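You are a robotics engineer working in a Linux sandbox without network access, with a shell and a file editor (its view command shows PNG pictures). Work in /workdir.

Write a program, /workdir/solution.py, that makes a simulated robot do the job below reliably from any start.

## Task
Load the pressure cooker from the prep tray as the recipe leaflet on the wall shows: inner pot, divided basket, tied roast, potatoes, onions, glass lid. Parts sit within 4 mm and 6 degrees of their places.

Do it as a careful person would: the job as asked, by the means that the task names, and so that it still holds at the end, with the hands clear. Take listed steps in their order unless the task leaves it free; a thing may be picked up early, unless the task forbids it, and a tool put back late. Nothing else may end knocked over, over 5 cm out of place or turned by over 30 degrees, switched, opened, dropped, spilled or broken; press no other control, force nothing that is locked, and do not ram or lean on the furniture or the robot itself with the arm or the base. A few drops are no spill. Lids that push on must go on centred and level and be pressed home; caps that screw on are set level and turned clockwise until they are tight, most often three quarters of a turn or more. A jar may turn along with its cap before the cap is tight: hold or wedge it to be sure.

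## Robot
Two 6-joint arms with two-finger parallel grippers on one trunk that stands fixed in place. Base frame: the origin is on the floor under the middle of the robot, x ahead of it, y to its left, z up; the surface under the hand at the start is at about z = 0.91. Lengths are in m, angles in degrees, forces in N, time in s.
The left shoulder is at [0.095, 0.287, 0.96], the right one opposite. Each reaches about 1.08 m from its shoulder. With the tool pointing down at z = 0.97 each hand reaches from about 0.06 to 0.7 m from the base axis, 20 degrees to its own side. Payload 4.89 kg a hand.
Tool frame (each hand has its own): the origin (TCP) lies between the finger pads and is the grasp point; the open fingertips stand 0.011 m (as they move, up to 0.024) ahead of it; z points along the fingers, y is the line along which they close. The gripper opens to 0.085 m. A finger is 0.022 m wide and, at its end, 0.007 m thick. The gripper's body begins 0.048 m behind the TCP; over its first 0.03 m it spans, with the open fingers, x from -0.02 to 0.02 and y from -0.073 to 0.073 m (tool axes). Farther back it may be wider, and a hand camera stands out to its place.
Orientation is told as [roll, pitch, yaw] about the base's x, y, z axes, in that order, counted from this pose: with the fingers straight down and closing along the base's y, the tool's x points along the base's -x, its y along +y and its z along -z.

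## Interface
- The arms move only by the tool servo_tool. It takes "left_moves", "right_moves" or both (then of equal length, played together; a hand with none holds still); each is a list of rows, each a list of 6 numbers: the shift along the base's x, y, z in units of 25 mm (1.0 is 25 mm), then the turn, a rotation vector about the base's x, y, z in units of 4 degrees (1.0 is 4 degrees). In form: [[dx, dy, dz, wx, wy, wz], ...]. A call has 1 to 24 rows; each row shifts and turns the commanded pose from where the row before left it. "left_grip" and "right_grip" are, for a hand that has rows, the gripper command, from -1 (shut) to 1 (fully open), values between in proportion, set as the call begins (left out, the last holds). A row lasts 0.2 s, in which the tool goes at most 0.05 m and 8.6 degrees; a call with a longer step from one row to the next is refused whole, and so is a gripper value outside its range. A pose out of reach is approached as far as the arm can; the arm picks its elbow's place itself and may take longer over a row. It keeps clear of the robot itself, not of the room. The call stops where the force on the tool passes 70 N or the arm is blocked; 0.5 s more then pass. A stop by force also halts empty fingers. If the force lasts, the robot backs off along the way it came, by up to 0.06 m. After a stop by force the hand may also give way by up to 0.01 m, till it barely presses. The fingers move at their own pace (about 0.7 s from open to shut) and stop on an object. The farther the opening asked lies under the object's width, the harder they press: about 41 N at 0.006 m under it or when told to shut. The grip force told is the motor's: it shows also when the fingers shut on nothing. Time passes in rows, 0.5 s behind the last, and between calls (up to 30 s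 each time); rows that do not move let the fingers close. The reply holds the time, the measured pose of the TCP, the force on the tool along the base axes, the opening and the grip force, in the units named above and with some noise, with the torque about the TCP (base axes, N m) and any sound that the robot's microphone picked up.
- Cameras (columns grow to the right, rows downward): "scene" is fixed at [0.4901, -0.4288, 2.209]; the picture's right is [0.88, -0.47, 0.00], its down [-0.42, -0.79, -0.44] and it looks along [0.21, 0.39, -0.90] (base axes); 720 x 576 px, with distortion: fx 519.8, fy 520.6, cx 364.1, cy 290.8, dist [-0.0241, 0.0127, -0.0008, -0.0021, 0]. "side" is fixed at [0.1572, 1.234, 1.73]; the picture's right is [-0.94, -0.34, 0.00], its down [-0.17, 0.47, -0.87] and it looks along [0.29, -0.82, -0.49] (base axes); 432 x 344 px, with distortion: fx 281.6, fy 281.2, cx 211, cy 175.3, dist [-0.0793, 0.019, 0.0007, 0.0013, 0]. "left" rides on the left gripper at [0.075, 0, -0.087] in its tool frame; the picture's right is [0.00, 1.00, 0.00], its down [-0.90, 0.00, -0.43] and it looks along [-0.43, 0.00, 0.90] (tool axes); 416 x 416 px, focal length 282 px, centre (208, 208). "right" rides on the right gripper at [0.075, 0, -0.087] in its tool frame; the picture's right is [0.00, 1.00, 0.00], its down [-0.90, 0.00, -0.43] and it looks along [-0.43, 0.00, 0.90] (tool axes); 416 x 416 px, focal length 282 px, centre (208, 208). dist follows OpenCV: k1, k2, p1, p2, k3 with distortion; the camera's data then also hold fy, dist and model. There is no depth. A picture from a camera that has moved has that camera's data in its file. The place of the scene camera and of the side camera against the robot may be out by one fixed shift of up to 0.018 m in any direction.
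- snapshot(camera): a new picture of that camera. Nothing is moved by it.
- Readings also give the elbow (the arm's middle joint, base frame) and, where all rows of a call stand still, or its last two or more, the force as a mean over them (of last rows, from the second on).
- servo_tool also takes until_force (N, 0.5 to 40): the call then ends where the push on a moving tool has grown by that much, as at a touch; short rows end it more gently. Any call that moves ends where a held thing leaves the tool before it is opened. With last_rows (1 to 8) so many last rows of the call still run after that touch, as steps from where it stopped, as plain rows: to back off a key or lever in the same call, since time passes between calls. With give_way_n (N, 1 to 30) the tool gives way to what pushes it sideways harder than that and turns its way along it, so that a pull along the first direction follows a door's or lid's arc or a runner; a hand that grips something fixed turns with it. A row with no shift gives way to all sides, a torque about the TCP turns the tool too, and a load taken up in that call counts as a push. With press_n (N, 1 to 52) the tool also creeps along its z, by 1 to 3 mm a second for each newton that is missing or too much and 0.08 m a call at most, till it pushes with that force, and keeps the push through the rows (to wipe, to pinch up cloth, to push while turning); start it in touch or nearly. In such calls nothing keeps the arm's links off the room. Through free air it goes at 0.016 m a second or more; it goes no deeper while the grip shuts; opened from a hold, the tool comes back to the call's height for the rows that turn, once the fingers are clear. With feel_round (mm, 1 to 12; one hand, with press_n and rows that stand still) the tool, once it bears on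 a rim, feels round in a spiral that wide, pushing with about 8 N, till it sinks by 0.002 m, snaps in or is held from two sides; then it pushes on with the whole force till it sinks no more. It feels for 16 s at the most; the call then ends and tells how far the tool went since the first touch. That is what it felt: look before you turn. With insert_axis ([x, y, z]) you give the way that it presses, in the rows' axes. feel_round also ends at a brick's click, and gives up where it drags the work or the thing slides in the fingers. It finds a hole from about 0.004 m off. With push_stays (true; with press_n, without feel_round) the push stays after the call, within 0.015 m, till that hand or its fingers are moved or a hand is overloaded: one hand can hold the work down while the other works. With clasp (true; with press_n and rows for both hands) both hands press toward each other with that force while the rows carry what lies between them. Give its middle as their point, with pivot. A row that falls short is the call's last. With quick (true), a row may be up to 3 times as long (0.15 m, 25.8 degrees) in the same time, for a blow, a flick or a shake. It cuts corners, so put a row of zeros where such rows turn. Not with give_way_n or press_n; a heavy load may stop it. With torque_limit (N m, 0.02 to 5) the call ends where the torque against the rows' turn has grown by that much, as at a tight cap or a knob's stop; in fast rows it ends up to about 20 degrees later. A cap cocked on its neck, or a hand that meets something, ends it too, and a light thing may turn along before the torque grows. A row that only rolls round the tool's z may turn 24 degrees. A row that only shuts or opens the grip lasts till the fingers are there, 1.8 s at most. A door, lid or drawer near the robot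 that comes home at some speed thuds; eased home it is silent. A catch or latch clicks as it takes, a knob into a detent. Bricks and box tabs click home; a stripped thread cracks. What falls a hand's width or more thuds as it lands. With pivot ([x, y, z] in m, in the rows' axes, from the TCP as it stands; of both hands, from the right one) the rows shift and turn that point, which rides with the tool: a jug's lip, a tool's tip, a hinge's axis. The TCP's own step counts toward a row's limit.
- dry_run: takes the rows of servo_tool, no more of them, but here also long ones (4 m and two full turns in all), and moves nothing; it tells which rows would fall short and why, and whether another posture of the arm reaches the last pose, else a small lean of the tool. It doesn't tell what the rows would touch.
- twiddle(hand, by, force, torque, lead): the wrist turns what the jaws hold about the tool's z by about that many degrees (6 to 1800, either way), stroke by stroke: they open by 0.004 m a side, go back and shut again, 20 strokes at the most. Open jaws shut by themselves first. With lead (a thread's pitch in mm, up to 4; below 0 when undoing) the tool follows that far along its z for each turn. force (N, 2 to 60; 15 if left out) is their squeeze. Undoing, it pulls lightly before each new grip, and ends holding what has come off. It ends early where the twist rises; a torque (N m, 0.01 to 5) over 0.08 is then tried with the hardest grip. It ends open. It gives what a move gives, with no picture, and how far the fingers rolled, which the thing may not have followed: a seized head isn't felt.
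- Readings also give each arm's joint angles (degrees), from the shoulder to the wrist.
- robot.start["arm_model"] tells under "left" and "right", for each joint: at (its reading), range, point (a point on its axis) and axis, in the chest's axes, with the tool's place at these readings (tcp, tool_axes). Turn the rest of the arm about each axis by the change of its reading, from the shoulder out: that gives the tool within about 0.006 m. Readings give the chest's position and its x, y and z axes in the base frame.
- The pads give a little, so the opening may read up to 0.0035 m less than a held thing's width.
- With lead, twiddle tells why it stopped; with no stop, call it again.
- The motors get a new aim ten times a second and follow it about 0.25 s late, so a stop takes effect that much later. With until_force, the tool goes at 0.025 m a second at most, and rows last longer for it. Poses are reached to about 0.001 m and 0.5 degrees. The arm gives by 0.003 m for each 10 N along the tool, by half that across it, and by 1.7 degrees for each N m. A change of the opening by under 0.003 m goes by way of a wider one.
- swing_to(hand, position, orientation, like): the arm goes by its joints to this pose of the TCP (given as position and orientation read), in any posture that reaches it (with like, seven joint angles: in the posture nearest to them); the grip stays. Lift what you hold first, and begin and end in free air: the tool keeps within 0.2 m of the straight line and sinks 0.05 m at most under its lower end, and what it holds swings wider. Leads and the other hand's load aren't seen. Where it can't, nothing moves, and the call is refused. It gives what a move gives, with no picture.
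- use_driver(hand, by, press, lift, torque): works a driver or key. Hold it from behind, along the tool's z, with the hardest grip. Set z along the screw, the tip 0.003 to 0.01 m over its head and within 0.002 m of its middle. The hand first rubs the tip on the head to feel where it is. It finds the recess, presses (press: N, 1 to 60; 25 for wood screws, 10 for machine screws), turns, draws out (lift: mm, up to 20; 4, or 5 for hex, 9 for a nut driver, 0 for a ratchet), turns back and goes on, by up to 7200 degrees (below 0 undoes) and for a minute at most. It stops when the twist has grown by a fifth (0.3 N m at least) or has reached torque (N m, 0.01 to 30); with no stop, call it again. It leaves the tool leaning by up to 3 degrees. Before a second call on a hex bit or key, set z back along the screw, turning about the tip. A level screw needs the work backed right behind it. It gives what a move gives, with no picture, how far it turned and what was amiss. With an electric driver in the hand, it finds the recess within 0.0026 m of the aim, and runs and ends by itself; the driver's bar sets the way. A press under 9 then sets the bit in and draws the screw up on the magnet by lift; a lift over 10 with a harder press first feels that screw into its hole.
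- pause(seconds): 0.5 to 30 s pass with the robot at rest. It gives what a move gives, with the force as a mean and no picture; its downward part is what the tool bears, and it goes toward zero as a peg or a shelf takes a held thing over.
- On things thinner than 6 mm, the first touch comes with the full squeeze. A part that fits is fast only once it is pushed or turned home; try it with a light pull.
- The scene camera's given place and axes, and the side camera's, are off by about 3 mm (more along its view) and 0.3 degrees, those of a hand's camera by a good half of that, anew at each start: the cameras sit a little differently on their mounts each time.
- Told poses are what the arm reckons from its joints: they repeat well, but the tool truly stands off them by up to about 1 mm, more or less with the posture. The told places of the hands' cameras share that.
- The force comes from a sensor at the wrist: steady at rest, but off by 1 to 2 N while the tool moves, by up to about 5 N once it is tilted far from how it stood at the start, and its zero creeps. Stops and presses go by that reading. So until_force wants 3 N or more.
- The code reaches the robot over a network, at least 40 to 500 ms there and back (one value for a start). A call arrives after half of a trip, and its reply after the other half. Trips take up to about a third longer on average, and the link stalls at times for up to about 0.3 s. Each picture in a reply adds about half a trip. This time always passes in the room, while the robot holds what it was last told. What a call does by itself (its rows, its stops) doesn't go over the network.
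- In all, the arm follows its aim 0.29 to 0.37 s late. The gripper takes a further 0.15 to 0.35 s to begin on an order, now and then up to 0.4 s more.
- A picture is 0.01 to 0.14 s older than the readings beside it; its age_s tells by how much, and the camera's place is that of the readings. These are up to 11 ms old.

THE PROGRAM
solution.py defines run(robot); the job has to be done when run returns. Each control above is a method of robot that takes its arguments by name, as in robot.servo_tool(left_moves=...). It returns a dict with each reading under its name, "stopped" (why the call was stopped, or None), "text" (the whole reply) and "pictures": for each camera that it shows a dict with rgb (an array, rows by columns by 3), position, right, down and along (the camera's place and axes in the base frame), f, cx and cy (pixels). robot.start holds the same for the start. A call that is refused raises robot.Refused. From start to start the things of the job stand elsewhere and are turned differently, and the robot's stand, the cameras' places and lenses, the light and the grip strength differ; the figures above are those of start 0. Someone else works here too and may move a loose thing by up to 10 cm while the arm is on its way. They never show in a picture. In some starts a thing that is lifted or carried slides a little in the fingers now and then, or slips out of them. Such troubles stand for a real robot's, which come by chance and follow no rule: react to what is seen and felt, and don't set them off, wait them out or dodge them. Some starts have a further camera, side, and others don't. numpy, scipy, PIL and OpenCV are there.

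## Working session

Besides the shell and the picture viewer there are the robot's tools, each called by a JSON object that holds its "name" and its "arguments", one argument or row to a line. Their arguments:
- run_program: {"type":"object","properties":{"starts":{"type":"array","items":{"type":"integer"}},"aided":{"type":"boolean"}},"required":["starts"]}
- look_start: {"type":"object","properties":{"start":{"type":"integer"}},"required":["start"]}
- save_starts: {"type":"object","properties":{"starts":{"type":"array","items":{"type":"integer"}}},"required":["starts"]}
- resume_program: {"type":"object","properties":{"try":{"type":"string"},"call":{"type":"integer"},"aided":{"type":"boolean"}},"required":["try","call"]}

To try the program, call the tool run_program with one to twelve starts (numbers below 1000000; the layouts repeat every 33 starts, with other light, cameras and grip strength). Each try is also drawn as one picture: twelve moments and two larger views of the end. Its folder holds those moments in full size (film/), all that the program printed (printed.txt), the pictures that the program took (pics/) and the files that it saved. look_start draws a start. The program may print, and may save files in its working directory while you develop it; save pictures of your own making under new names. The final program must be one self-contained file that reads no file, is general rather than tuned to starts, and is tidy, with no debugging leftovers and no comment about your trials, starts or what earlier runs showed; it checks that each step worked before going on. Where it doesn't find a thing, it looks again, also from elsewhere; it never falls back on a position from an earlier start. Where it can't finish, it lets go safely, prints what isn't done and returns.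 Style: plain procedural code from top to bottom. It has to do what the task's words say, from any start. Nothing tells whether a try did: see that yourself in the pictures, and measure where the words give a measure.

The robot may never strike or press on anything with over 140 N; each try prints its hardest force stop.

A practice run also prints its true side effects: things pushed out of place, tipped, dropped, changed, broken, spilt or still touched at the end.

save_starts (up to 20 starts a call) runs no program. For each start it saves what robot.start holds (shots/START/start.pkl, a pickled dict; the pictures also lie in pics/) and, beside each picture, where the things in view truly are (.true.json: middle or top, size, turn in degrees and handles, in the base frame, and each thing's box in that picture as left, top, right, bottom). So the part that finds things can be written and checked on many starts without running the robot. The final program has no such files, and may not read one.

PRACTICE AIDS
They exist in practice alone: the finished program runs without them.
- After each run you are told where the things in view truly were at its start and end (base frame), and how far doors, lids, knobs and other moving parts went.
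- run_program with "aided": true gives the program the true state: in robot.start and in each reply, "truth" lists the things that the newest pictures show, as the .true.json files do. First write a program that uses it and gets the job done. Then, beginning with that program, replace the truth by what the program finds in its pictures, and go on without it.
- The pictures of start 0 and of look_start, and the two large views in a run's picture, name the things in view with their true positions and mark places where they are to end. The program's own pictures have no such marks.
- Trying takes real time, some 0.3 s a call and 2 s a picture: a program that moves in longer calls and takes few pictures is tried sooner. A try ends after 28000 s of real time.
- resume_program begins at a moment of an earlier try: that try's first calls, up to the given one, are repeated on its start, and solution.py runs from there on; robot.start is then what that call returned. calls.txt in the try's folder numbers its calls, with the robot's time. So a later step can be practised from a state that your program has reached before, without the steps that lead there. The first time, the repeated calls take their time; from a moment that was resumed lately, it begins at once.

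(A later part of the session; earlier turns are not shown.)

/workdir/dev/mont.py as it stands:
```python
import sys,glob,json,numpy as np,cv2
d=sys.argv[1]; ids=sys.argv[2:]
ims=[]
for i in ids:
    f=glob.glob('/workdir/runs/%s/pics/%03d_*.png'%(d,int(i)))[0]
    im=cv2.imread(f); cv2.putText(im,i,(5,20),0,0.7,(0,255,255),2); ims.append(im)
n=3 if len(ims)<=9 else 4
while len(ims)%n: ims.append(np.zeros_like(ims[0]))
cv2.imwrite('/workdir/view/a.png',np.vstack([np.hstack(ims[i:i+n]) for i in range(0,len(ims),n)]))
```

View /workdir/runs/067_start736/film.png

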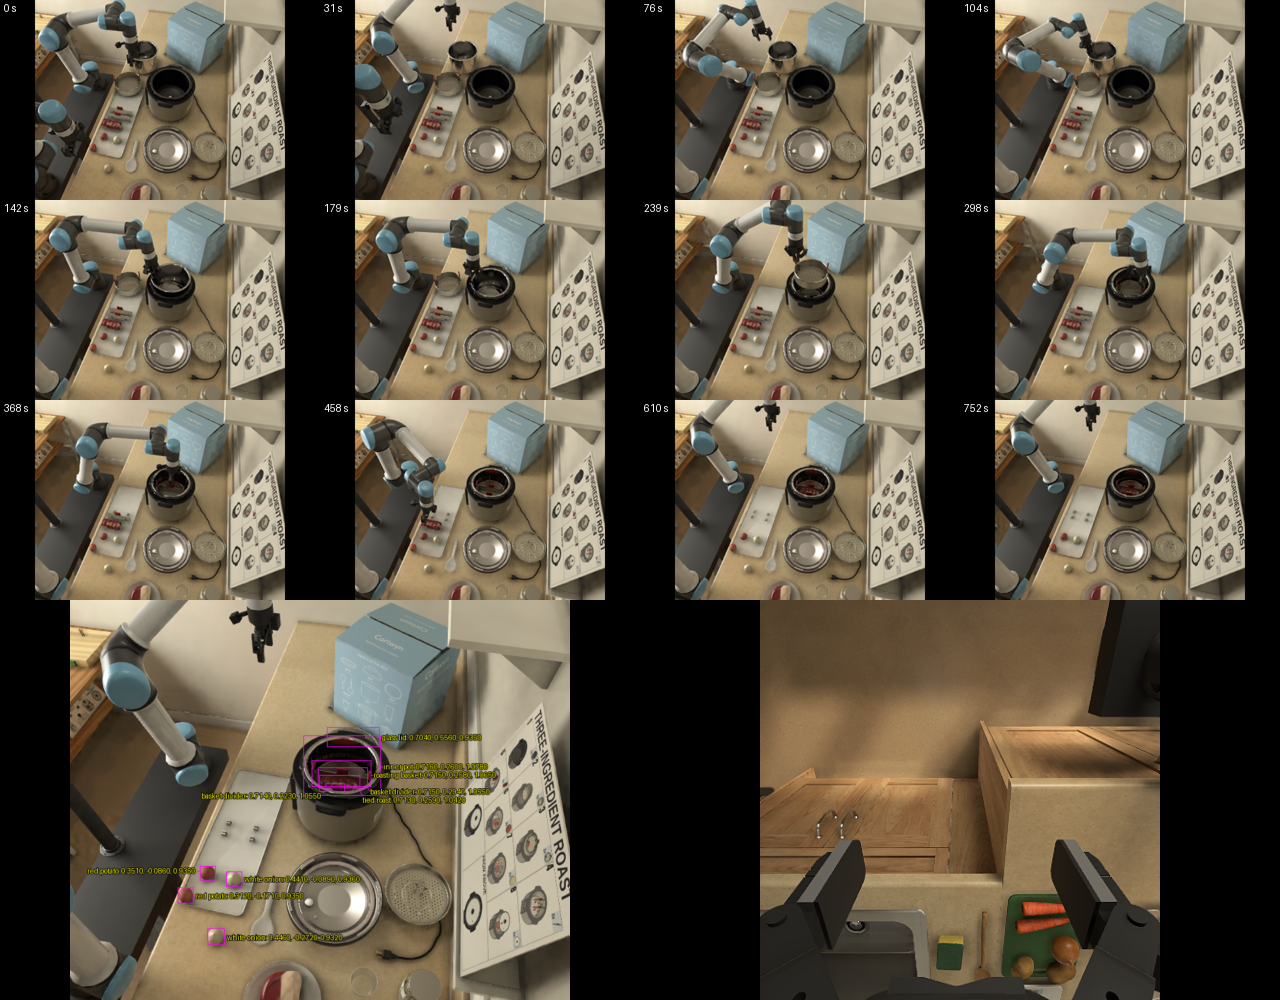

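```bash
cd /workdir && sed -n 1,356p dev/sol.py
```

```text
"""Load the pressure cooker: inner pot, basket, two dividers, roast, potatoes, onions, glass lid.

Things are found by fitting outline models to the edges in the hand cameras' pictures. A hand's turn is the
robot's roll, pitch and yaw: at zero the fingers point along -z, close along y and have the camera at -x.
"""
import itertools
from types import SimpleNamespace

import cv2
import numpy as np
from scipy.spatial.transform import Rotation

UP = np.array([0.0, 0.0, 1.0])
TCP = np.zeros(3)
CAMERA = np.array([-0.075, 0.0, 0.087])
SIGHT = np.array([0.4305, 0.0, -0.9026])
SHOULDERS = {'left': np.array([0.06, 0.42, 0.96]), 'right': np.array([0.06, -0.42, 0.96])}
PARKS = {'left': np.array([0.42, 0.5, 1.36]), 'right': np.array([0.15, -0.85, 1.3])}
STANDBY = np.array([0.45, -0.2, 1.25])  # from here the right hand comes to help the left one
REACH = 0.808
OPEN = 0.085
COUNTER = 0.91
CLEAR = 1.22  # at this height of the TCP an empty hand passes over the cooker
POT_RIM, BASKET_FOOT, DIVIDER_FOOT, LID_FOOT = 1.161, 1.0, 1.014, 1.1545  # heights once loaded
ROAST_AXIS, VEGETABLE_MIDDLE = 1.042, 1.035
FACET = 18  # the pot's wall and the lid's skirt have flats this many degrees apart


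class Mishap(Exception):
    """A step went wrong; another try may mend it."""


class Missing(Exception):
    """A thing is nowhere to be seen."""


# ---------------------------------------------------------------- geometry

def rpy(roll, pitch, yaw):
    return Rotation.from_euler('xyz', [roll, pitch, yaw], degrees=True)


def heading(yaw):
    return np.array([np.cos(np.radians(yaw)), np.sin(np.radians(yaw)), 0.0])


def at(place, height):
    return np.array([place[0], place[1], height])


def spot(place, yaw, along, across, height):
    return at(place + along * heading(yaw) + across * heading(yaw + 90), height)


def unit(vector):
    return vector / np.linalg.norm(vector)


def gap(one, other):
    """The level distance between two places."""
    return np.hypot(one[0] - other[0], one[1] - other[1])


def axis_yaw(yaw):
    """The yaw, within -90 to 90, of something that looks the same from both ends."""
    return (yaw + 90) % 180 - 90


def tip_length(width):
    """How far the fingertips stand ahead of the TCP at this opening."""
    return 0.024 - 0.0572 * (1 - np.cos(np.arcsin((width / 2 - 0.005) / 0.0572)))


# ---------------------------------------------------------------- pictures

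def project(view, points):
    local = (points - view.eye) @ view.axes.T
    return local[..., :2] / np.maximum(local[..., 2:], 1e-3) * view.f + view.centre


def sample(image, pixels):
    """Interpolated values of an image at an array of pixels; 0 outside of it."""
    flat = pixels.reshape(-1, 2).astype(np.float32)
    padded = np.resize(flat, (-(-len(flat) // 1024), 1024, 2))
    values = cv2.remap(image, padded, None, cv2.INTER_LINEAR).reshape(-1, *image.shape[2:])
    return values[:len(flat)].reshape(pixels.shape[:-1] + image.shape[2:])


def gripper_mask(view, width):
    """1 where a hand camera sees past its own gripper, else 0."""
    half, tip = width / 2, -tip_length(width)
    finger = [(0.011, half + y, tip + z) for y in (0, 0.0135) for z in (0, 0.04)]
    links = [(0.019, half + 0.002, tip + 0.043), (0.014, half + 0.014, tip + 0.03), (0.014, half + 0.033, tip + 0.047),
             (0.014, 0.066 + 0.24 * half, 0.06 + 0.55 * half), (0.019, 0.006, 0.08)]
    palm = [(0.015, y, z) for y in (-0.001, 0.033) for z in (0.046, 0.08)]
    free = np.ones(view.tones.shape[:2], np.float32)
    for part, side in itertools.product((finger, links, palm), (1, -1)):
        corners = view.tcp + view.turn.apply(np.vstack([np.array(part) * [x, side, 1] for x in (1, -1)]))
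        cv2.fillConvexPoly(free, cv2.convexHull(project(view, corners).astype(np.int32)), 0)
    return cv2.erode(free, np.ones((7, 7)), borderValue=0)


def make_view(picture, tcp, turn, width, mount, counter):
    """A picture, as log brightness, redness and yellowness, with its camera and the counter's tones in it."""
    red, green, blue = np.log(picture['rgb'].astype(np.float32) + 10).transpose(2, 0, 1)
    view = SimpleNamespace(tones=np.dstack([(red + green + blue) / 3, red - green, green - blue]), edges={},
                           eye=np.array(picture['position']) + turn.apply(mount), tcp=tcp, turn=turn,
                           axes=np.array([picture['right'], picture['down'], picture['along']]),
                           f=picture['f'], centre=np.array([picture['cx'], picture['cy']]), counter=counter)
    view.free = gripper_mask(view, width)
    return view


SIDED_CUES = {'dark': [1, 0, 0], 'light': [-1, 0, 0], 'red': [0, -1, 0], 'faint red': [0, -5, 0], 'pale': [0, 1, 0]}
PLAIN_CUES = {'any': [1, 1.5, 1.5], 'tint': [1, 6, 5]}


def edge_field(view, cue, blur):
    """Edges evened out for contrast: for a sided cue they point away from that side, else their angle is doubled."""
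    if (cue, blur) not in view.edges:
        tones = cv2.GaussianBlur(view.tones * np.float32({**SIDED_CUES, **PLAIN_CUES}[cue]), (0, 0), blur)
        dv, du = np.gradient(tones, axis=(0, 1))
        power = (du ** 2 + dv ** 2).sum(2)
        if cue in PLAIN_CUES:
            field = np.dstack([(du ** 2 - dv ** 2).sum(2), 2 * (du * dv).sum(2)]) / np.sqrt(power + 1e-9)[..., None]
        else:
            field = np.dstack([du.sum(2), dv.sum(2)])
        level = np.sqrt(cv2.GaussianBlur(power, (0, 0), 2 + 2 * blur)) + 0.03 / blur
        view.edges[cue, blur] = field / level[..., None]
    return view.edges[cue, blur]


def mount_error(views):
    """Where a camera sits against its told place, from the light strips on the sides of the open finger pads."""
    along, across = np.linspace(-0.004, 0.0235, 20), np.linspace(0.045, 0.0485, 12)
    strip = [(np.full(20, 0.044), along, (-1, 0)), (np.full(20, 0.0495), along, (1, 0)),
             (across, np.full(12, 0.0255), (0, 1))]
    best = np.zeros(3)
    for blur, step, span in ((2.0, 0.0008, 8), (0.8, 0.0002, 5)):
        shifts = best + step * np.array(list(itertools.product(range(-span, span + 1), repeat=3)))
        scores = np.zeros(len(shifts))
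        for view, (y, z, (ny, nz)), side in itertools.product(views, strip, (1, -1)):
            points = np.c_[np.full(len(y), -0.011), side * y, z]
            beside = points[0] + 0.001 * np.array([0, side * ny, nz])
            first, last, outer = project(view, view.tcp + view.turn.apply([points[0], points[-1], beside]))
            normal = unit((last - first)[::-1] * [1, -1])
            normal *= np.sign(normal @ (outer - first))
            pixels = project(view, view.tcp + (points - shifts[:, None]) @ view.turn.as_matrix().T)
            scores += (sample(edge_field(view, 'light', blur), pixels) @ normal).sum(1)
        best = shifts[scores.argmax()]
    return best


def counter_tones(views):
    """The usual tones of the front of the counter."""
    grid = np.array([[x, y, COUNTER] for x in np.arange(0.33, 0.62, 0.01) for y in np.arange(-0.6, 1.0, 0.01)])
    tones = [sample(view.tones, project(view, grid))[sample(view.free, project(view, grid)) > 0.99] for view in views]
    return np.median(np.vstack(tones), 0)


# ---------------------------------------------------------------- outline models

def outline(cue, length, width=None, corner=None, top=0.0, bottom=None, swell=0.0, across=None, count=72):
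    """A level circle (length is its radius) or rounded box (half sizes), swollen all round by swell.

    With across, the box lies crosswise at that distance along the thing's own x.
    """
    width = length if width is None else width
    corner = width if corner is None else corner
    angles = np.linspace(0, 2 * np.pi, 720, endpoint=False) + 1e-3
    normals = np.c_[np.cos(angles), np.sin(angles)]
    path = np.sign(normals) * [length - corner, width - corner] + corner * normals
    swollen = path + swell * normals
    steps = np.linalg.norm(np.roll(swollen, -1, axis=0) - swollen, axis=1)
    marks = (np.arange(count) + 0.5) / count * steps.sum()
    x, y, nx, ny = (np.interp(marks, np.cumsum(steps) - steps, values, period=steps.sum())
                    for values in (*path.T, *normals.T))
    if across is not None:
        x, y, nx, ny = across - y, x, -ny, nx
    return SimpleNamespace(cue=cue, points=np.c_[x, y, np.full(count, top)], normals=np.c_[nx, ny, np.zeros(count)],
                           depth=0.0 if bottom is None else top - bottom, swell=swell)


def basket_grips(cue):
    return [outline(cue, 0.0152, 0.0004, 0.0003, 0.127, 0.1115, 0.0037, across=x, count=36) for x in (0.09, -0.09)]


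def divider_tab(cue, place=TCP):
    part = outline(cue, 0.0175, 0.0015, 0.0003, 0.079, 0.055, 0.0024, count=48)
    part.points += place
    return part


def facing(part, *yaws):
    """Only the stretches of an outline that face one of these ways."""
    kept = np.any([part.normals @ heading(yaw) > 0.3 for yaw in yaws], 0)
    part.points, part.normals = part.points[kept], part.normals[kept]
    return part


def trace(part, view, places, turns):
    """Pixels and outward picture normals of an outline for many poses at once."""
    eyes = np.einsum('cji,cj->ci', turns, view.eye - places)
    rays = part.points - eyes[:, None]
    rays[..., 2] -= part.depth * ((rays * part.normals).sum(2) < 0)
    outward = np.cross(np.cross(part.normals, UP), rays)
    outward /= np.linalg.norm(outward, axis=2, keepdims=True)
    to_camera = (view.axes @ turns).transpose(0, 2, 1)
    local = (rays + part.swell * outward) @ to_camera
    normals = (outward @ to_camera)[..., :2]
    pixels = local[..., :2] / np.maximum(local[..., 2:], 1e-3) * view.f + view.centre
    return pixels, normals / np.linalg.norm(normals, axis=2, keepdims=True)


def match(model, views, places, turns, blur=0.8):
    """How well the model's outlines lie on edges, for many places and turns at once."""
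    places = np.atleast_2d(places)
    turns = np.broadcast_to(turns.as_matrix(), (len(places), 3, 3))
    total, seen = np.zeros(len(places)), np.zeros(len(places))
    for view, part in itertools.product(views, model):
        near = (np.abs(project(view, places) - view.centre) < 2 * view.centre).all(1)
        if not near.any():
            continue
        pixels, normals = trace(part, view, places[near], turns[near])
        if part.cue in PLAIN_CUES:
            normals = np.dstack([normals[..., 0] ** 2 - normals[..., 1] ** 2, 2 * normals[..., 0] * normals[..., 1]])
        free = sample(view.free, pixels)
        total[near] += (free * (sample(edge_field(view, part.cue, blur), pixels) * normals).sum(2)).sum(1)
        seen[near] += free.sum(1)
    return total / np.maximum(seen, 0.6 * sum(len(part.points) for part in model))


def refine(model, views, place, turn, twists, pivot=None, span=1):
    """Climb to the best match nearby along twists (rows of a shift and a turn about the pivot), first span wide."""
    pivot = place if pivot is None else pivot
    for blur, scale in ((2.0, 1), (1.3, 0.5), (0.8, 0.2), (0.8, 0.07)):
        for _ in range(8):
            counts = sorted(range(-span, span + 1), key=abs)
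            moves = scale * np.array(list(itertools.product(counts, repeat=len(twists)))) @ twists
            swings = Rotation.from_rotvec(moves[:, 3:], degrees=True)
            places = pivot + swings.apply(place - pivot) + moves[:, :3]
            scores = match(model, views, places, swings * turn, blur)
            best, span = int(scores.argmax()), 1
            place, turn, pivot = places[best], swings[best] * turn, pivot + moves[best, :3]
            if best == 0:
                break
    return SimpleNamespace(place=place, turn=turn, yaw=turn.as_euler('xyz', degrees=True)[2], score=scores[best])


SHIFTS = np.array([[0.002, 0, 0, 0, 0, 0], [0, 0.002, 0, 0, 0, 0]])
RISE = np.array([[0, 0, 0.002, 0, 0, 0]])
SPIN = np.array([[0, 0, 0, 0, 0, 2.0]])
SHIFTS_AND_SPIN = np.vstack([SHIFTS, SPIN])


def line(yaw):
    """The twists of a fit that may only shift along yaw."""
    return np.array([np.r_[0.002 * heading(yaw), 0, 0, 0]])


# model: outlines about the thing's origin; rest: the origin's height on the counter; good: the least score of a fit;
# twists: how a fit may vary; blur: of the first search, in pixels; skin: a height over the origin and the range of
# tones there against the counter's; area: where it is sought, as a middle and half sizes from the cooker; look: the
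# height over the origin, distance, elevation and azimuth of a close look; hover: the height of the last look and the
# share of its score that the fit must keep there; opening: of the fingers as they come; widths: as they hold it.
COOKER = SimpleNamespace(
    name='cooker', model=[outline('dark', 0.1151, top=-0.0013, count=120)],
    rest=1.152, good=0.7, twists=SHIFTS, blur=3.0, skin=None, area=((0.8, 0.25), (0.2, 0.4)), look=(0.0, 0.28, 70, 0))
HANDLES = [facing(outline('dark', 0.0492, 0.0195, top=-0.0126, bottom=-0.024, across=x, count=96), yaw)
           for x, yaw in ((0.1454, 0), (-0.1454, 180))]
POT = SimpleNamespace(
    name='inner pot', model=[outline('any', 0.1205), outline('any', 0.1081, top=-0.004, count=96)],
    rest=1.075, good=0.55, twists=SHIFTS, blur=3.0, skin=None, area=((-0.28, 0.36), (0.18, 0.25)),
    look=(0.0, 0.3, 80, 0), hover=(0.11, 0.17), opening=0.04, widths=(0.007, 0.016))
HELD_POT = [outline('any', 0.1205, count=360), outline('any', 0.1081, top=-0.004, count=360),
            outline('light', 0.08, top=-0.163, count=96), outline('light', 0.1, top=-0.163, count=96)]
BASKET = SimpleNamespace(
    name='basket', model=[outline('any', 0.097, top=0.069, count=96)] + basket_grips('red'),
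    rest=0.913, good=0.5, twists=SHIFTS_AND_SPIN, blur=3.0, skin=None, area=((-0.31, 0.05), (0.18, 0.25)),
    look=(0.066, 0.27, 80, 0), hover=(0.07, 0.3), opening=0.035, widths=(0.005, 0.011))
LOADED_BASKET = BASKET.model[:1] + basket_grips('tint')
COVERED_BASKET = basket_grips('faint red') + [divider_tab('faint red', [0, y, 0.014]) for y in (0.035, -0.035)]
DIVIDER = SimpleNamespace(
    name='divider', model=[divider_tab('red')], rest=0.914, good=0.8, twists=SHIFTS_AND_SPIN, blur=2.0,
    skin=(0.07, (-2.0, 0.4, -0.3), (0.6, 1.6, 0.16)), area=((-0.3, -0.18), (0.18, 0.2)), look=(0.066, 0.2, 75, 0),
    hover=(0.066, 0.6), opening=0.03, widths=(0.005, 0.011))
FALLEN = SimpleNamespace(  # a divider that lies flat or leans; its origin is its tab's middle, its x the tab's way
    name='fallen divider', model=[outline('red', 0.0115, 0.0175, 0.0003, 0.0015, -0.0015, 0.0024, count=48)],
    rest=0.935, good=0.55, twists=SHIFTS_AND_SPIN, blur=2.0, skin=(0.0, *DIVIDER.skin[1:]), hover=(0.07, 0.5),
    opening=0.06, widths=(0.034, 0.044))
WHOLE_FALLEN = FALLEN.model + [outline('any', 0.0845, 0.0275, 0.002, 0.0015, -0.0015, across=-0.04, count=120)]
ROAST = SimpleNamespace(
    name='roast', model=[outline(cue, 0.0505, 0.0115, 0.004, 0.0075, -0.0075, 0.0163) for cue in ('red', 'any')]
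    + [outline('pale', 0.011, 0.0014, 0.0003, top=0.028, across=0.024 * k, count=16) for k in range(-2, 3)],
    rest=0.942, good=0.48, twists=SHIFTS_AND_SPIN, blur=3.0, skin=(0.0, (-2.0, 0.15, -0.35), (0.6, 1.2, 0.15)),
    area=((-0.31, -0.27), (0.18, 0.2)), look=(0.0, 0.22, 75, 0), hover=(0.07, 0.6), opening=OPEN,
    widths=(0.048, 0.064))
ROAST_BACK = np.array([[[x, 0.0265 * np.sin(angle), 0.0255 * np.cos(angle)] for angle in np.radians(range(-45, 46, 2))]
                       for x in np.arange(-0.052, -0.005, 0.001)])
LOADED_ROAST = [facing(outline('tint', 0.0505, 0.0115, 0.004, 0.0075, -0.0075, 0.0163, count=200), 0, 180)]
POTATO = SimpleNamespace(
    name='potato', model=[outline('red', 0.0001, top=-0.001, swell=0.0226, count=48)],
    rest=0.934, good=0.7, twists=SHIFTS, blur=2.0, skin=(0.0, (-1.2, 0.26, -0.25), (0.6, 0.7, 0.13)),
    area=((-0.31, -0.42), (0.21, 0.32)), look=(0.0, 0.22, 70, 0), hover=(0.06, 0.6), opening=0.062,
    widths=(0.038, 0.05))
ONION = SimpleNamespace(
    name='onion', model=[outline('tint', 0.0003, top=-0.0025, swell=0.0225, count=48)],
    rest=0.935, good=0.65, twists=SHIFTS, blur=2.0, skin=(0.0, (-0.6, -0.2, -0.13), (1.2, 0.08, 0.16)),
    area=POTATO.area, look=POTATO.look, hover=POTATO.hover, opening=POTATO.opening, widths=POTATO.widths)
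LOADED_VEGETABLE = [outline('tint', 0.0001, top=-0.0015, swell=0.0226, count=48)]
LID = SimpleNamespace(
    name='lid', model=[outline('any', 0.1205, top=0.0104, count=96),
                       outline('dark', 0.0166, top=0.0426, bottom=0.024, swell=0.006, count=48)],
    rest=0.91, good=0.55, twists=SHIFTS, blur=3.0, skin=(0.045, (-4.0, -0.4, -0.6), (-0.6, 0.2, 0.2)),
    area=((-0.08, 0.3), (0.25, 0.18)), look=(0.02, 0.33, 55, 25), hover=(0.07, 0.36), opening=0.065,
    widths=(0.035, 0.05))
VENT = [outline('dark', 0.0022, top=0.018, count=24)]


def has_skin(thing, view, places):
    """Which of these places have the thing's colour."""
    height, low, high = thing.skin
    pixels = project(view, places + height * UP)
    tones = sample(cv2.blur(view.tones, (3, 3) if thing is DIVIDER else (9, 9)), pixels) - view.counter
    return (sample(view.free, pixels) > 0.5) & (tones > low).all(1) & (tones < high).all(1)


def search(thing, views, middle, half_sizes):
    """Fits, best first, of what looks like the thing in a level rectangle."""
    step = 0.003 * thing.blur * (views[0].eye[2] - middle[2]) + 0.0005
    xs, ys = (np.arange(-half, half, step) for half in half_sizes)
    grid = middle + [[x, y, 0] for x in xs for y in ys]
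    if thing.skin:
        grid = grid[np.any([has_skin(thing, view, grid) for view in views], 0)]
    if not len(grid):
        return []
    turned = len(thing.twists) > 2
    rough, yaws = thing.model[:1] if turned else thing.model, range(-90, 90, 15) if turned and thing.skin else [0]
    scores = np.max([match(rough, views, grid, rpy(0, 0, yaw), thing.blur) for yaw in yaws], 0)
    trials = np.array(list(itertools.product(range(-2, 3), range(-2, 3), range(-90, 90, 3))) if turned else [TCP])
    shifts, turns = step * trials * [1, 1, 0], Rotation.from_rotvec(trials * UP, degrees=True)
    fits = []
    while len(fits) < 8 and scores.max() > 0.1:
        place = grid[scores.argmax()]
        scores[np.linalg.norm(grid - place, axis=1) < 0.02] = 0
        best = int(match(thing.model, views, place + shifts, turns, 2.0).argmax())
        fits.append(refine(thing.model, views, place + shifts[best], turns[best], thing.twists, span=2))
    return distinct(fits)


def distinct(fits):
    """The fits, best first, without those that repeat a better one."""
    fits = sorted(fits, key=lambda fit: -fit.score)
    return [fit for n, fit in enumerate(fits) if all(gap(fit.place, other.place) > 0.03 for other in fits[:n])]
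```

```bash
cd /workdir && sed -n 474,580p dev/sol.py; echo .......; sed -n 977,1134p dev/sol.py; echo .......; sed -n 1215,1283p dev/sol.py; ls runs/067_start736/pics | grep png | tr '\n' ' '; cat dev/u.py
```

```text
def photo(job, hand):
    picture = job.robot.snapshot(camera=hand)['pictures'][hand]
    return make_view(picture, *pose(job, hand), job.now[hand + '_gripper_width'], job.mounts[hand], job.counter[hand])


def survey(job):
    """Look along the counter with both hands, each time from elsewhere; calibrate their cameras and note leads."""
    ahead, aside = ((0.43, 0.0), (0.38, 0.08), (0.48, -0.08))[job.surveys % 3]
    job.surveys += 1
    overview = []
    park(job, 'right')
    for hand, stops in (('left', (0.72, 0.44, 0.16)), ('right', (-0.15, -0.45))):
        views, job.mounts[hand] = [], np.zeros(3)
        for y in stops:
            travel(job, hand, np.array([ahead, y + aside, 1.4]), rpy(0, 0, 0))
            set_grip(job, hand, OPEN)
            views.append(photo(job, hand))
        park(job, hand)
        job.mounts[hand], job.counter[hand] = mount_error(views), counter_tones(views)
        for view in views:
            view.eye, view.counter = view.eye + view.turn.apply(job.mounts[hand]), job.counter[hand]
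        overview += views
    cooker = job.cooker
    if cooker is None:
        job.leads[COOKER.name] = sightings(COOKER, overview, np.zeros(3))
        if not job.leads[COOKER.name]:
            return
        cooker = job.leads[COOKER.name][0]
    for thing in (POT, BASKET, DIVIDER, ROAST, POTATO, ONION, LID):
        job.leads[thing.name] = sightings(thing, overview, cooker)


def sightings(thing, views, origin):
    """The places, most likely first, at which distant views show such a thing."""
    middle, half_sizes = thing.area
    fits = search(thing, views, at(origin[:2] + middle, thing.rest), half_sizes)
    return [fit.place for fit in fits if fit.score > 0.8 * thing.good]


def look_at(job, hand, point, distance, elevation, azimuth):
    travel(job, hand, point, rpy(0, elevation - 64.5, azimuth), CAMERA + distance * SIGHT)
    set_grip(job, hand, OPEN)
    return photo(job, hand)


def look_closely(job, hand, thing, guess, aside):
    """The fit of the thing nearest to guess, from a picture centred on it; None if there is none."""
    height, distance, elevation, azimuth = thing.look
    for _ in range(3):
        view = look_at(job, hand, at(guess, thing.rest + height), distance, elevation, azimuth + aside)
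        fits = [fit for fit in search(thing, [view], at(guess, thing.rest), (0.13, 0.13)) if fit.score > thing.good]
        if not fits:
            return None
        fit = min(fits, key=lambda fit: gap(fit.place, guess))
        fit.view = view
        if gap(fit.place, guess) < 0.03:
            return fit
        guess = fit.place
    return None


def take_turn(job, thing, place):
    """The left hand does the loading; the right one fetches vegetables that lie too far off for it."""
    far_off = gap(place, SHOULDERS['left']) > 0.81 or place[1] < -0.22
    hand = 'right' if thing in (POTATO, ONION) and far_off else 'left'
    if hand != job.hand:
        park(job, job.hand)
        job.hand = hand
    return hand


def find(job, thing):
    """Bring a hand over such a thing and give its fit; when the leads run out, survey the counter again."""
    for aside in (0, 25, -25):
        if aside:
            survey(job)
        leads = job.leads.get(thing.name, [])
        while leads:
            fit = look_closely(job, take_turn(job, thing, leads[0]), thing, leads[0], aside)
            if fit is None:
                leads.pop(0)
                continue
            leads[0] = fit.place
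            if job.hand == take_turn(job, thing, fit.place):
                return fit
    raise Missing(f'no {thing.name} is to be seen')


def look_at_cooker(job):
    take_turn(job, COOKER, job.cooker)
    return look_at(job, 'left', job.cooker, *COOKER.look[1:3], job.glance)


def peek(job, across=0.0):
    """A picture of the inside of the pot, from just over its rim."""
    take_turn(job, COOKER, job.cooker)
    place = spot(job.cooker, job.yaw, -0.01, across, CLEAR)
    travel(job, 'left', place, rpy(0, 0, job.yaw + job.glance))
    set_grip(job, 'left', OPEN)
    lower(job, 'left', at(place, 1.17), step=0.01, guard=8)
    view = photo(job, 'left')
    move(job, 'left', place, step=0.015)
    return view


# ---------------------------------------------------------------- holding

.......
def see_held_roast(job):
    """The fit of the roast between the fingers, where it may have slid along or down, and dipped."""
    view = photo(job, 'left')
    twists = np.array([np.r_[view.turn.apply(by), view.turn.apply(about)] for by, about in
                       (([0.002, 0, 0], TCP), ([0, 0, 0.002], TCP), (TCP, [0, 1.5, 0]))])
    place, turn = view.tcp + view.turn.apply(job.hold.offset), view.turn * job.hold.twist
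    fit = refine(ROAST.model, [view], place, turn, twists, span=3)
    fit.view, fit.along = view, view.turn.inv().apply(fit.place - view.tcp)[0]
    return fit


def marbling(fit, along=0.0, roll=0.0):
    """The pattern on the roast's back as a unit vector, supposing that it is shifted and rolled from its fit."""
    points = fit.place + (ROAST_BACK + [along, 0, 0]) @ (fit.turn * rpy(roll, 0, 0)).as_matrix().T
    redness = sample(fit.view.tones[..., 1], project(fit.view, points))
    redness -= cv2.GaussianBlur(redness, (0, 0), 5)
    return unit((redness - redness.mean(1, keepdims=True)).ravel())


def roast_roll(before, after):
    """How far the roast has rolled about its length between two fits."""
    pattern, trials = marbling(before), itertools.product(np.arange(-4, 5) / 1000, np.arange(-15, 15, 0.25))
    return max(trials, key=lambda trial: marbling(after, *trial) @ pattern)[1]


def put_roast(job):
    """Take the roast by its middle, lower it between the dividers' tabs and let it slide home between their plates."""
    if gap(job.basket.place, job.cooker) > 0.0028:
        basket_placed(job)
    fit = find(job, ROAST)
    if job.relay is None:
        relay = np.maximum(fit.place, [0, -0.16, 0])
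        job.relay = relay + max(0, gap(relay, SHOULDERS['left']) - 0.78) * unit(SHOULDERS['left'] - relay)
    hold = grasp(job, ROAST, fit, fit.place, rpy(0, 0, axis_yaw(fit.yaw)), 0.01)
    taken = see_held_roast(job)
    lift(job, 1.235)
    turn = rpy(0, 0, job.basket.yaw)
    move(job, 'left', in_basket(job, 0, 0, 1.22), turn, hold.offset, step=0.025)
    check_hold(job)
    move(job, 'left', in_basket(job, 0, 0, 1.15), turn, hold.offset, step=0.015)
    fit = see_held_roast(job)
    if abs(roast_roll(taken, fit)) > 1.6 and job.tries_left > 3:
        raise Mishap('the roast has rolled in the fingers and would not land square')
    slid = fit.along - 0.0017 if fit.score > 0.2 and abs(fit.along - 0.0017) > 0.0022 else 0.0
    if lower(job, 'left', in_basket(job, -0.0005 - slid, 0, 1.1175), turn) > 0.006:
        raise Mishap('the roast does not pass between the dividers')
    release(job, 0.064)


def roast_placed(job):
    """Whether the roast lies between the dividers; if it is off its place, it is first slid there by its shoulders."""
    for along in (0.042, -0.036, None):
        view = peek(job)
        see_basket(job, view)
        place, yaw = in_basket(job, 0, 0, ROAST_AXIS), job.basket.yaw
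        fit = distinct(refine(LOADED_ROAST, [view], place + ahead * heading(yaw), job.basket.turn, SHIFTS_AND_SPIN)
                       for ahead in np.arange(-0.016, 0.017, 0.004))[0]
        if fit.score < 0.6:
            return False
        ahead, aside, _ = job.basket.turn.inv().apply(fit.place - place)
        if abs(ahead) < 0.003 and abs(aside) < 0.0018 and abs(fit.yaw - yaw) < 3 or along is None:
            break
        pitch = least_pitch(in_basket(job, along, 0, 1.065), yaw, -0.02 * UP)
        tips, turn = in_basket(job, along, 0, 1.063 - 0.0002 * pitch), rpy(0, pitch, yaw)
        pinch, back = (0.034, 0.7 * ahead) if abs(ahead) >= 0.003 else (0.036, 0.0)
        slide(job, tips + turn.apply(0.02 * UP), turn, (0.05, pinch), tips, tips - back * heading(yaw))
    note_miss(job, ROAST.name, gap(fit.place, place), fit.yaw - yaw)
    return True


def free_yaw(fit):
    """The yaw at which the fingers come down on the plainest ground beside a vegetable, clear of its neighbours."""
    others = [other.place for thing in (POTATO, ONION) for other in search(thing, [fit.view], fit.place, (0.09, 0.09))
              if other.score > 0.8 * thing.good and gap(other.place, fit.place) > 0.03]
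    edges = np.linalg.norm(edge_field(fit.view, 'any', 2.0), axis=2)

    def cost(yaw):
        prints = np.array([spot(fit.place, yaw, along, side * across, fit.place[2])
                           for along in (-0.012, 0, 0.012) for across in (0.032, 0.04, 0.048) for side in (1, -1)])
        room = min([0.04] + [gap(point, other) for point in prints for other in others])
        return sample(edges, project(fit.view, prints)).mean() - 100 * room + 0.002 * abs(yaw)

    return min(range(-75, 76, 15), key=cost)


def fetch(job, thing, fit):
    """With the right hand, bring a vegetable to where the roast lay."""
    hold = grasp(job, thing, fit, fit.place, rpy(0, 0, free_yaw(fit)), 0.013)
    lift(job, 1.05)
    place = at(job.relay, thing.rest)
    move(job, 'right', at(place, 1.03), rpy(0, 0, 0), hold.offset, step=0.03)
    check_hold(job)
    move(job, 'right', place + 0.025 * UP, offset=hold.offset, step=0.015)
    lower(job, 'right', place + 0.001 * UP, offset=hold.offset, guard=4)
    release(job, thing.opening, 1.1)
    job.leads[thing.name][0], job.lifted = place, False


def vegetable_place(job, side, end):
    """The place in the far (end 1) or near (-1) half of a side's compartment."""
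    return in_basket(job, 0.025 * end, 0.0638 * side, VEGETABLE_MIDDLE)


def vegetable_turn(job, side, end, alone):
    """The hand's roll, pitch and yaw that fit between the walls there, with or without a neighbour."""
    roll, pitch, skew = (9, -14, 15) if alone else (0, -13, 23)
    return -roll * end * side, pitch, job.basket.yaw + side * (90 - skew * end)


def put_vegetable(job, thing, side, end):
    """Lower a vegetable to its place, the far one first; the near one only as deep as the far one lets the fingers."""
    fit = find(job, thing)
    if job.hand == 'right':
        fetch(job, thing, fit)
        fit = find(job, thing)
    if job.hand == 'right':
        raise Mishap(f'the {thing.name} is still out of reach')
    roll, pitch, yaw = vegetable_turn(job, side, end, end > 0)
    turn = rpy(roll, pitch, free_yaw(fit))
    hold = grasp(job, thing, fit, fit.place + turn.apply([0.004, 0, 0]), turn, 0.015)
    lift(job, CLEAR)
    place = vegetable_place(job, side, end) + (0.007 if end > 0 else 0.0175) * UP
    move(job, 'left', at(place, 1.205), rpy(roll, pitch, yaw), hold.offset, step=0.03)
    check_hold(job)
    move(job, 'left', at(place, 1.12), offset=hold.offset, step=0.015)
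    if lower(job, 'left', place, offset=hold.offset, guard=5) > 0.025:
        raise Mishap(f'the {thing.name} does not pass into its compartment')
    release(job, 0.0495)


def see_vegetables(job, side):
    """The fits, best first, of what lies in a side's compartment, with the holes in its floor smoothed away."""
    view = peek(job, 0.035 * side)
    see_basket(job, view)
    view.tones, view.edges = cv2.medianBlur(view.tones, 5), {}
    fits = [refine(LOADED_VEGETABLE, [view], in_basket(job, along, 0.063 * side, VEGETABLE_MIDDLE), rpy(0, 0, 0),
                   SHIFTS, span=4) for along in (0.027, 0.009, -0.009, -0.027)]
    return distinct(fit for fit in fits if fit.score > 0.58)


def vegetable_placed(job, thing, side, end, slack=0.002):
    """Whether the compartment holds what it should by now; what is off its place is first slid there by its top."""
    ends = (1,) if end > 0 else (1, -1)
    for tries_left in range(4, -1, -1):
        fits = see_vegetables(job, side)
        if len(fits) < len(ends):
            return False
        places = dict(zip(ends, sorted((fit.place for fit in fits[:len(ends)]), key=lambda place: -place[0])))
        miss, end = max((gap(places[end], vegetable_place(job, side, end)), end) for end in ends)
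        if miss < slack or not tries_left:
            break
        turn = rpy(*vegetable_turn(job, side, end, len(ends) == 1))
        tcp = at(places[end], 1.042 if len(ends) == 1 else 1.043) + turn.apply([0.005, 0, 0.0215])
        slide(job, tcp, turn, (0.0455, 0.033), places[end], vegetable_place(job, side, end))
    note_miss(job, thing.name, miss)
    return True


.......
            tcp, turn = pose(job, 'left')
            for slack in (1, 0):
                move(job, 'left', tcp + turn.apply(hold.offset) + by + slack * min(0.0015, gap(by, TCP)) * unit(by),
                     rpy(0, 0, spin + slack * np.clip(spin, -1, 1)) * turn, hold.offset, step=0.001)
            release(job, LID.opening, 1.3)
        else:
            shift(job, 'left', 0.015 * UP, step=0.005)
            seat_lid(job, rpy(0, 0, vent_spin(job, fit)) * hold.turn)
    note_miss(job, LID.name, np.linalg.norm(fit.place - at(job.cooker, LID_FOOT)), spin)
    return True


STEPS = [
    ('find the cooker', COOKER, find_cooker, cooker_found, ()),
    ('inner pot', POT, put_pot, pot_placed, ()),
    ('basket', BASKET, put_basket, basket_placed, ()),
    ('left divider', DIVIDER, put_divider, divider_placed, (1,)),
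    ('right divider', DIVIDER, put_divider, divider_placed, (-1,)),
    ('roast', ROAST, put_roast, roast_placed, ()),
    ('first potato', POTATO, put_vegetable, vegetable_placed, (POTATO, -1, 1)),
    ('second potato', POTATO, put_vegetable, vegetable_placed, (POTATO, -1, -1)),
    ('first onion', ONION, put_vegetable, vegetable_placed, (ONION, 1, 1)),
    ('second onion', ONION, put_vegetable, vegetable_placed, (ONION, 1, -1)),
    ('lid', LID, put_lid, lid_placed, ()),
]


def work_at(job, name, thing, put, placed, details):
    """Do a step until its check passes, letting go safely after each mishap.

    What was lifted is sought in the cooker, then on the counter, then in the cooker again at another angle.
    """
    job.lifted, job.glance, looked = False, 0, False
    for tries_left in range(8, -1, -1):
        job.tries_left = tries_left
        try:
            if not job.lifted:
                put(job, *details)
            if placed(job, *details):
                job.leads[thing.name] = job.leads[thing.name][1:]
                return True
            print(f'{name}: not seen in its place')
            job.lifted, looked = False, True
        except Missing:
            if job.glance or not looked:
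                raise
            job.lifted, job.glance = True, 15
        except (Mishap, job.robot.Refused) as mishap:
            print(f'{name}: {mishap}')
            let_go(job)
    return False


def run(robot):
    job = SimpleNamespace(robot=robot, now=robot.start, hand='left', hold=None, surveys=0, leads={}, flaws={},
                          cooker=None, relay=None, lid_sunk=None, dropped=False, helping=False, mounts={},
                          turns={hand: rpy(0, 0, 0) for hand in SHOULDERS},
                          counter={hand: np.zeros(3) for hand in SHOULDERS})
    to_do = list(STEPS)
    try:
        survey(job)
        while to_do and work_at(job, *to_do[0]):
            to_do.pop(0)
        park(job, job.hand)
    except (Mishap, Missing, robot.Refused) as trouble:
        print(f'Stopping: {trouble}')
    for name, flaw in job.flaws.items():
        print(f'{name}: {flaw}')
    print('Not done: ' + ', '.join(step[0] for step in to_do) if to_do else 'The cooker is loaded.')
000_left.png 000_right.png 000_scene.png 000_side.png 006_left.png 008_left.png 011_left.png 016_right.png 019_right.png 024_left.png 027_left.png 032_left.png 042_left.png 048_left.png 076_left.png 091_left.png 095_left.png 098_left.png 122_left.png 125_left.png 142_left.png 147_left.png 150_left.png 179_left.png 183_left.png 187_left.png 215_left.png 220_left.png 222_left.png 228_left.png 235_left.png 243_left.png 248_left.png 253_left.png 255_left.png 257_left.png 262_right.png 264_right.png 269_left.png 271_left.png 273_left.png 277_right.png 279_right.png 285_left.png 291_left.png 295_left.png 297_left.png 299_left.png 303_right.png 306_right.png 311_left.png 317_left.png 319_left.png 321_left.png 325_right.png 327_right.png # offline views of unaided runs
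import sys; sys.path.insert(0,'/workdir/dev')
from h2 import *
import json
def pic(f):
    j=json.load(open(f[:-4]+'.json')); p={k:np.array(j[k],float) for k in ('position','right','down','along')}
    p.update(f=j['f'],cx=j['cx'],cy=j['cy'],rgb=cv2.imread(f)[:,:,::-1].copy(),n=int(os.path.basename(f)[:3])); return p
def load(run):
    P=[pic(f) for f in sorted(glob.glob('/workdir/runs/%s/pics/*_left.png'%run))][1:]
    c='/tmp/mount_%s.pkl'%run
    if os.path.exists(c): m,ct=pickle.load(open(c,'rb'))
    else:
        vs=[make_view(p,*hand(p),.085,np.zeros(3),np.zeros(3)) for p in P[:3]]; m,ct=mount_error(vs),counter_tones(vs); pickle.dump((m,ct),open(c,'wb'))
    def view(p,w=.085):
        if isinstance(p,int): p=[q for q in P if q['n']==p][0]
        v=make_view(p,*hand(p),w,m,ct); v.rgb=p['rgb']; v.n=p['n']; return v
    return P,view
def cooker(P,view):
    v=view(P[3]); guess=v.eye+v.axes[2]*(v.eye[2]-1.152)/-v.axes[2][2]
    f=search(COOKER,[v],guess,(.05,.05))[0]; f.view=v; return f
```

```bash
cd /workdir && cat dev/h2.py | head -40; sed -n 819,846p dev/sol.py; sed -n 947,976p dev/sol.py; python dev/mont.py 067_start736 183 187 235 243 248 291
```

```text
import sys; sys.path.insert(0,'/workdir/dev')
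from lm import *
from st import hand
import sol; from sol import *
import os
np.set_printoptions(precision=1,suppress=True,linewidth=200)
MOUNT=pickle.load(open('/workdir/dev/mounts.pkl','rb'))
WID={'survey':.085,'panel':.085,'cooker':.085,'pot':.085,'pot pre':.04,'pot placed':.085,'basket':.085,'basket pre':.035,'basket placed':.085,'divider':.085,'divider pre':.03,'divider placed':.085,'roast':.085,'roast pre':.085,'roast placed':.085,'veg':.085,'veg pre':.062,'veg placed':.085,'lid':.085,'lid pre':.065,'lid placed':.085}
def V(e):
    p,R=hand(e['pic'])
    if 'mount' in e: v=make_view(e['pic'],p,R,e['now'][e['cam']+'_gripper_width'],e['mount'],e['counter'])
    else: v=make_view(e['pic'],p,R,WID.get(e['tag'],{'basket':.008,'divider':.008,'roast':.056,'veg':.045,'lid':.045}.get(e['tag'].split()[0],0.013)),np.array(MOUNT.get((e['run'],e['cam']),np.zeros(3))),np.zeros(3))
    v.rgb=e['pic']['rgb']; return v
TRUE = {'cooker': ('pressure cooker', .121), 'inner pot': ('inner pot', .083), 'basket': ('roasting basket', -.065), 'divider': ('basket divider', -.041),
        'roast': ('tied roast', 0), 'potato': ('red potato', 0), 'onion': ('white onion', 0), 'lid': ('glass lid', -.0245)}
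def T(e,th):
    n,dz=TRUE[th.name]
    return [SimpleNamespace(place=np.array(x['centre'])+dz*UP,yaw=axis_yaw(x['yaw']+(0 if th is ROAST else 90)),turn=rpy(0,0,axis_yaw(x['yaw']+(0 if th is ROAST else 90))),tilt=x['tilt'],raw=x) for x in e['truth'] if x['name']==n]
def draw(v,model,place,turn,sc=2,crop=None,g=0.7,im=None):
    if im is None: im=cv2.resize((255*(v.rgb/255.)**g*(0.6+0.4*v.free[...,None])).astype(np.uint8),None,fx=sc,fy=sc,interpolation=cv2.INTER_CUBIC)
    A=[]
    for part in model:
        u,n=trace(part,v,place[None],turn.as_matrix()[None]); A.append(u[0])
        for q in u[0]: cv2.circle(im,(int((q[0]+.5)*sc*4),int((q[1]+.5)*sc*4)),4,(0,255,0),-1,shift=2)
    if crop:
        A=np.vstack(A); c=np.clip(((A.max(0)+A.min(0))/2*sc).astype(int),crop//2,416*sc-crop//2); im=im[c[1]-crop//2:c[1]+crop//2,c[0]-crop//2:c[0]+crop//2]
    return im
def see_basket(job, view):
    fit = refine(LOADED_BASKET, [view], job.basket.place, job.basket.turn, SHIFTS_AND_SPIN, span=4)
    if match(LOADED_BASKET[1:], [view], fit.place, fit.turn)[0] > 0.48:
        job.basket = fit
    return fit is job.basket


def basket_placed(job, slack=0.0017):
    """Whether the basket stands in the pot; if it is off its place, it is first slid there by its far grip's ends."""
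    pot_placed(job, slack)
    middle = at((job.cooker + job.pot) / 2, BASKET_FOOT)
    job.basket = SimpleNamespace(place=middle, turn=rpy(0, 0, job.yaw))
    for tries_left in range(3, -1, -1):
        if not see_basket(job, peek(job)):
            return False
        place, yaw = job.basket.place, job.basket.yaw
        if gap(place, middle) < slack and abs(job.yaw - yaw) < 1200 * slack or not tries_left:
            break
        tips = in_basket(job, 0.085 - max(0, (place - middle) @ heading(yaw)), 0, 1.118)
        turn = rpy(0, min(-10, least_pitch(tips + 0.01 * heading(yaw), yaw, -0.022 * UP)), yaw)
        slide(job, tips + turn.apply(0.022 * UP), turn, (0.048, 0), place, middle, job.yaw - yaw)
    note_miss(job, BASKET.name, gap(place, job.cooker), job.yaw - yaw)
    return True


def in_basket(job, along, across, height):
    return spot(job.basket.place, job.basket.yaw, along, across, height)

def see_divider(job, side):
    """The fit of a divider in its guides, with the end (far 1, near -1, else 0) that is perched on the basket's rim."""
    view = peek(job)
    see_basket(job, view)
    for end, rise, slack in ((0, 0.0, 0.004), (1, 0.023, 0.009), (-1, 0.023, 0.009)):
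        turn = job.basket.turn * rpy(0, -18 * end, 0)
        place = in_basket(job, 0, side * 0.035, DIVIDER_FOOT + rise + 0.041) - turn.apply(0.041 * UP)
        fit = refine(DIVIDER.model, [view], place, turn, SHIFTS, span=2)
        if fit.score > DIVIDER.good and gap(fit.place, place) < slack:
            fit.end = end
            return fit
    return None


def divider_placed(job, side):
    """Whether the divider stands in its guides; if one end is perched, it is first tipped home by its tab."""
    for tries_left in range(3, -1, -1):
        fit, yaw = see_divider(job, side), job.basket.yaw
        if fit is None or not fit.end or not tries_left:
            return fit is not None and not fit.end
        tab = fit.place + fit.turn.apply(0.084 * UP)
        travel(job, 'left', at(tab, 1.2), rpy(0, -6 - 5 * fit.end, yaw))
        set_grip(job, 'left', DIVIDER.opening)
        lower(job, 'left', tab)
        set_grip(job, 'left', 0)
        eased = spot(tab, yaw, -0.005 * fit.end, -0.001 * side, tab[2] + 0.004)
        move(job, 'left', eased, rpy(0, -6 + 5 * fit.end, yaw), step=0.002)
        release(job, DIVIDER.opening)
```

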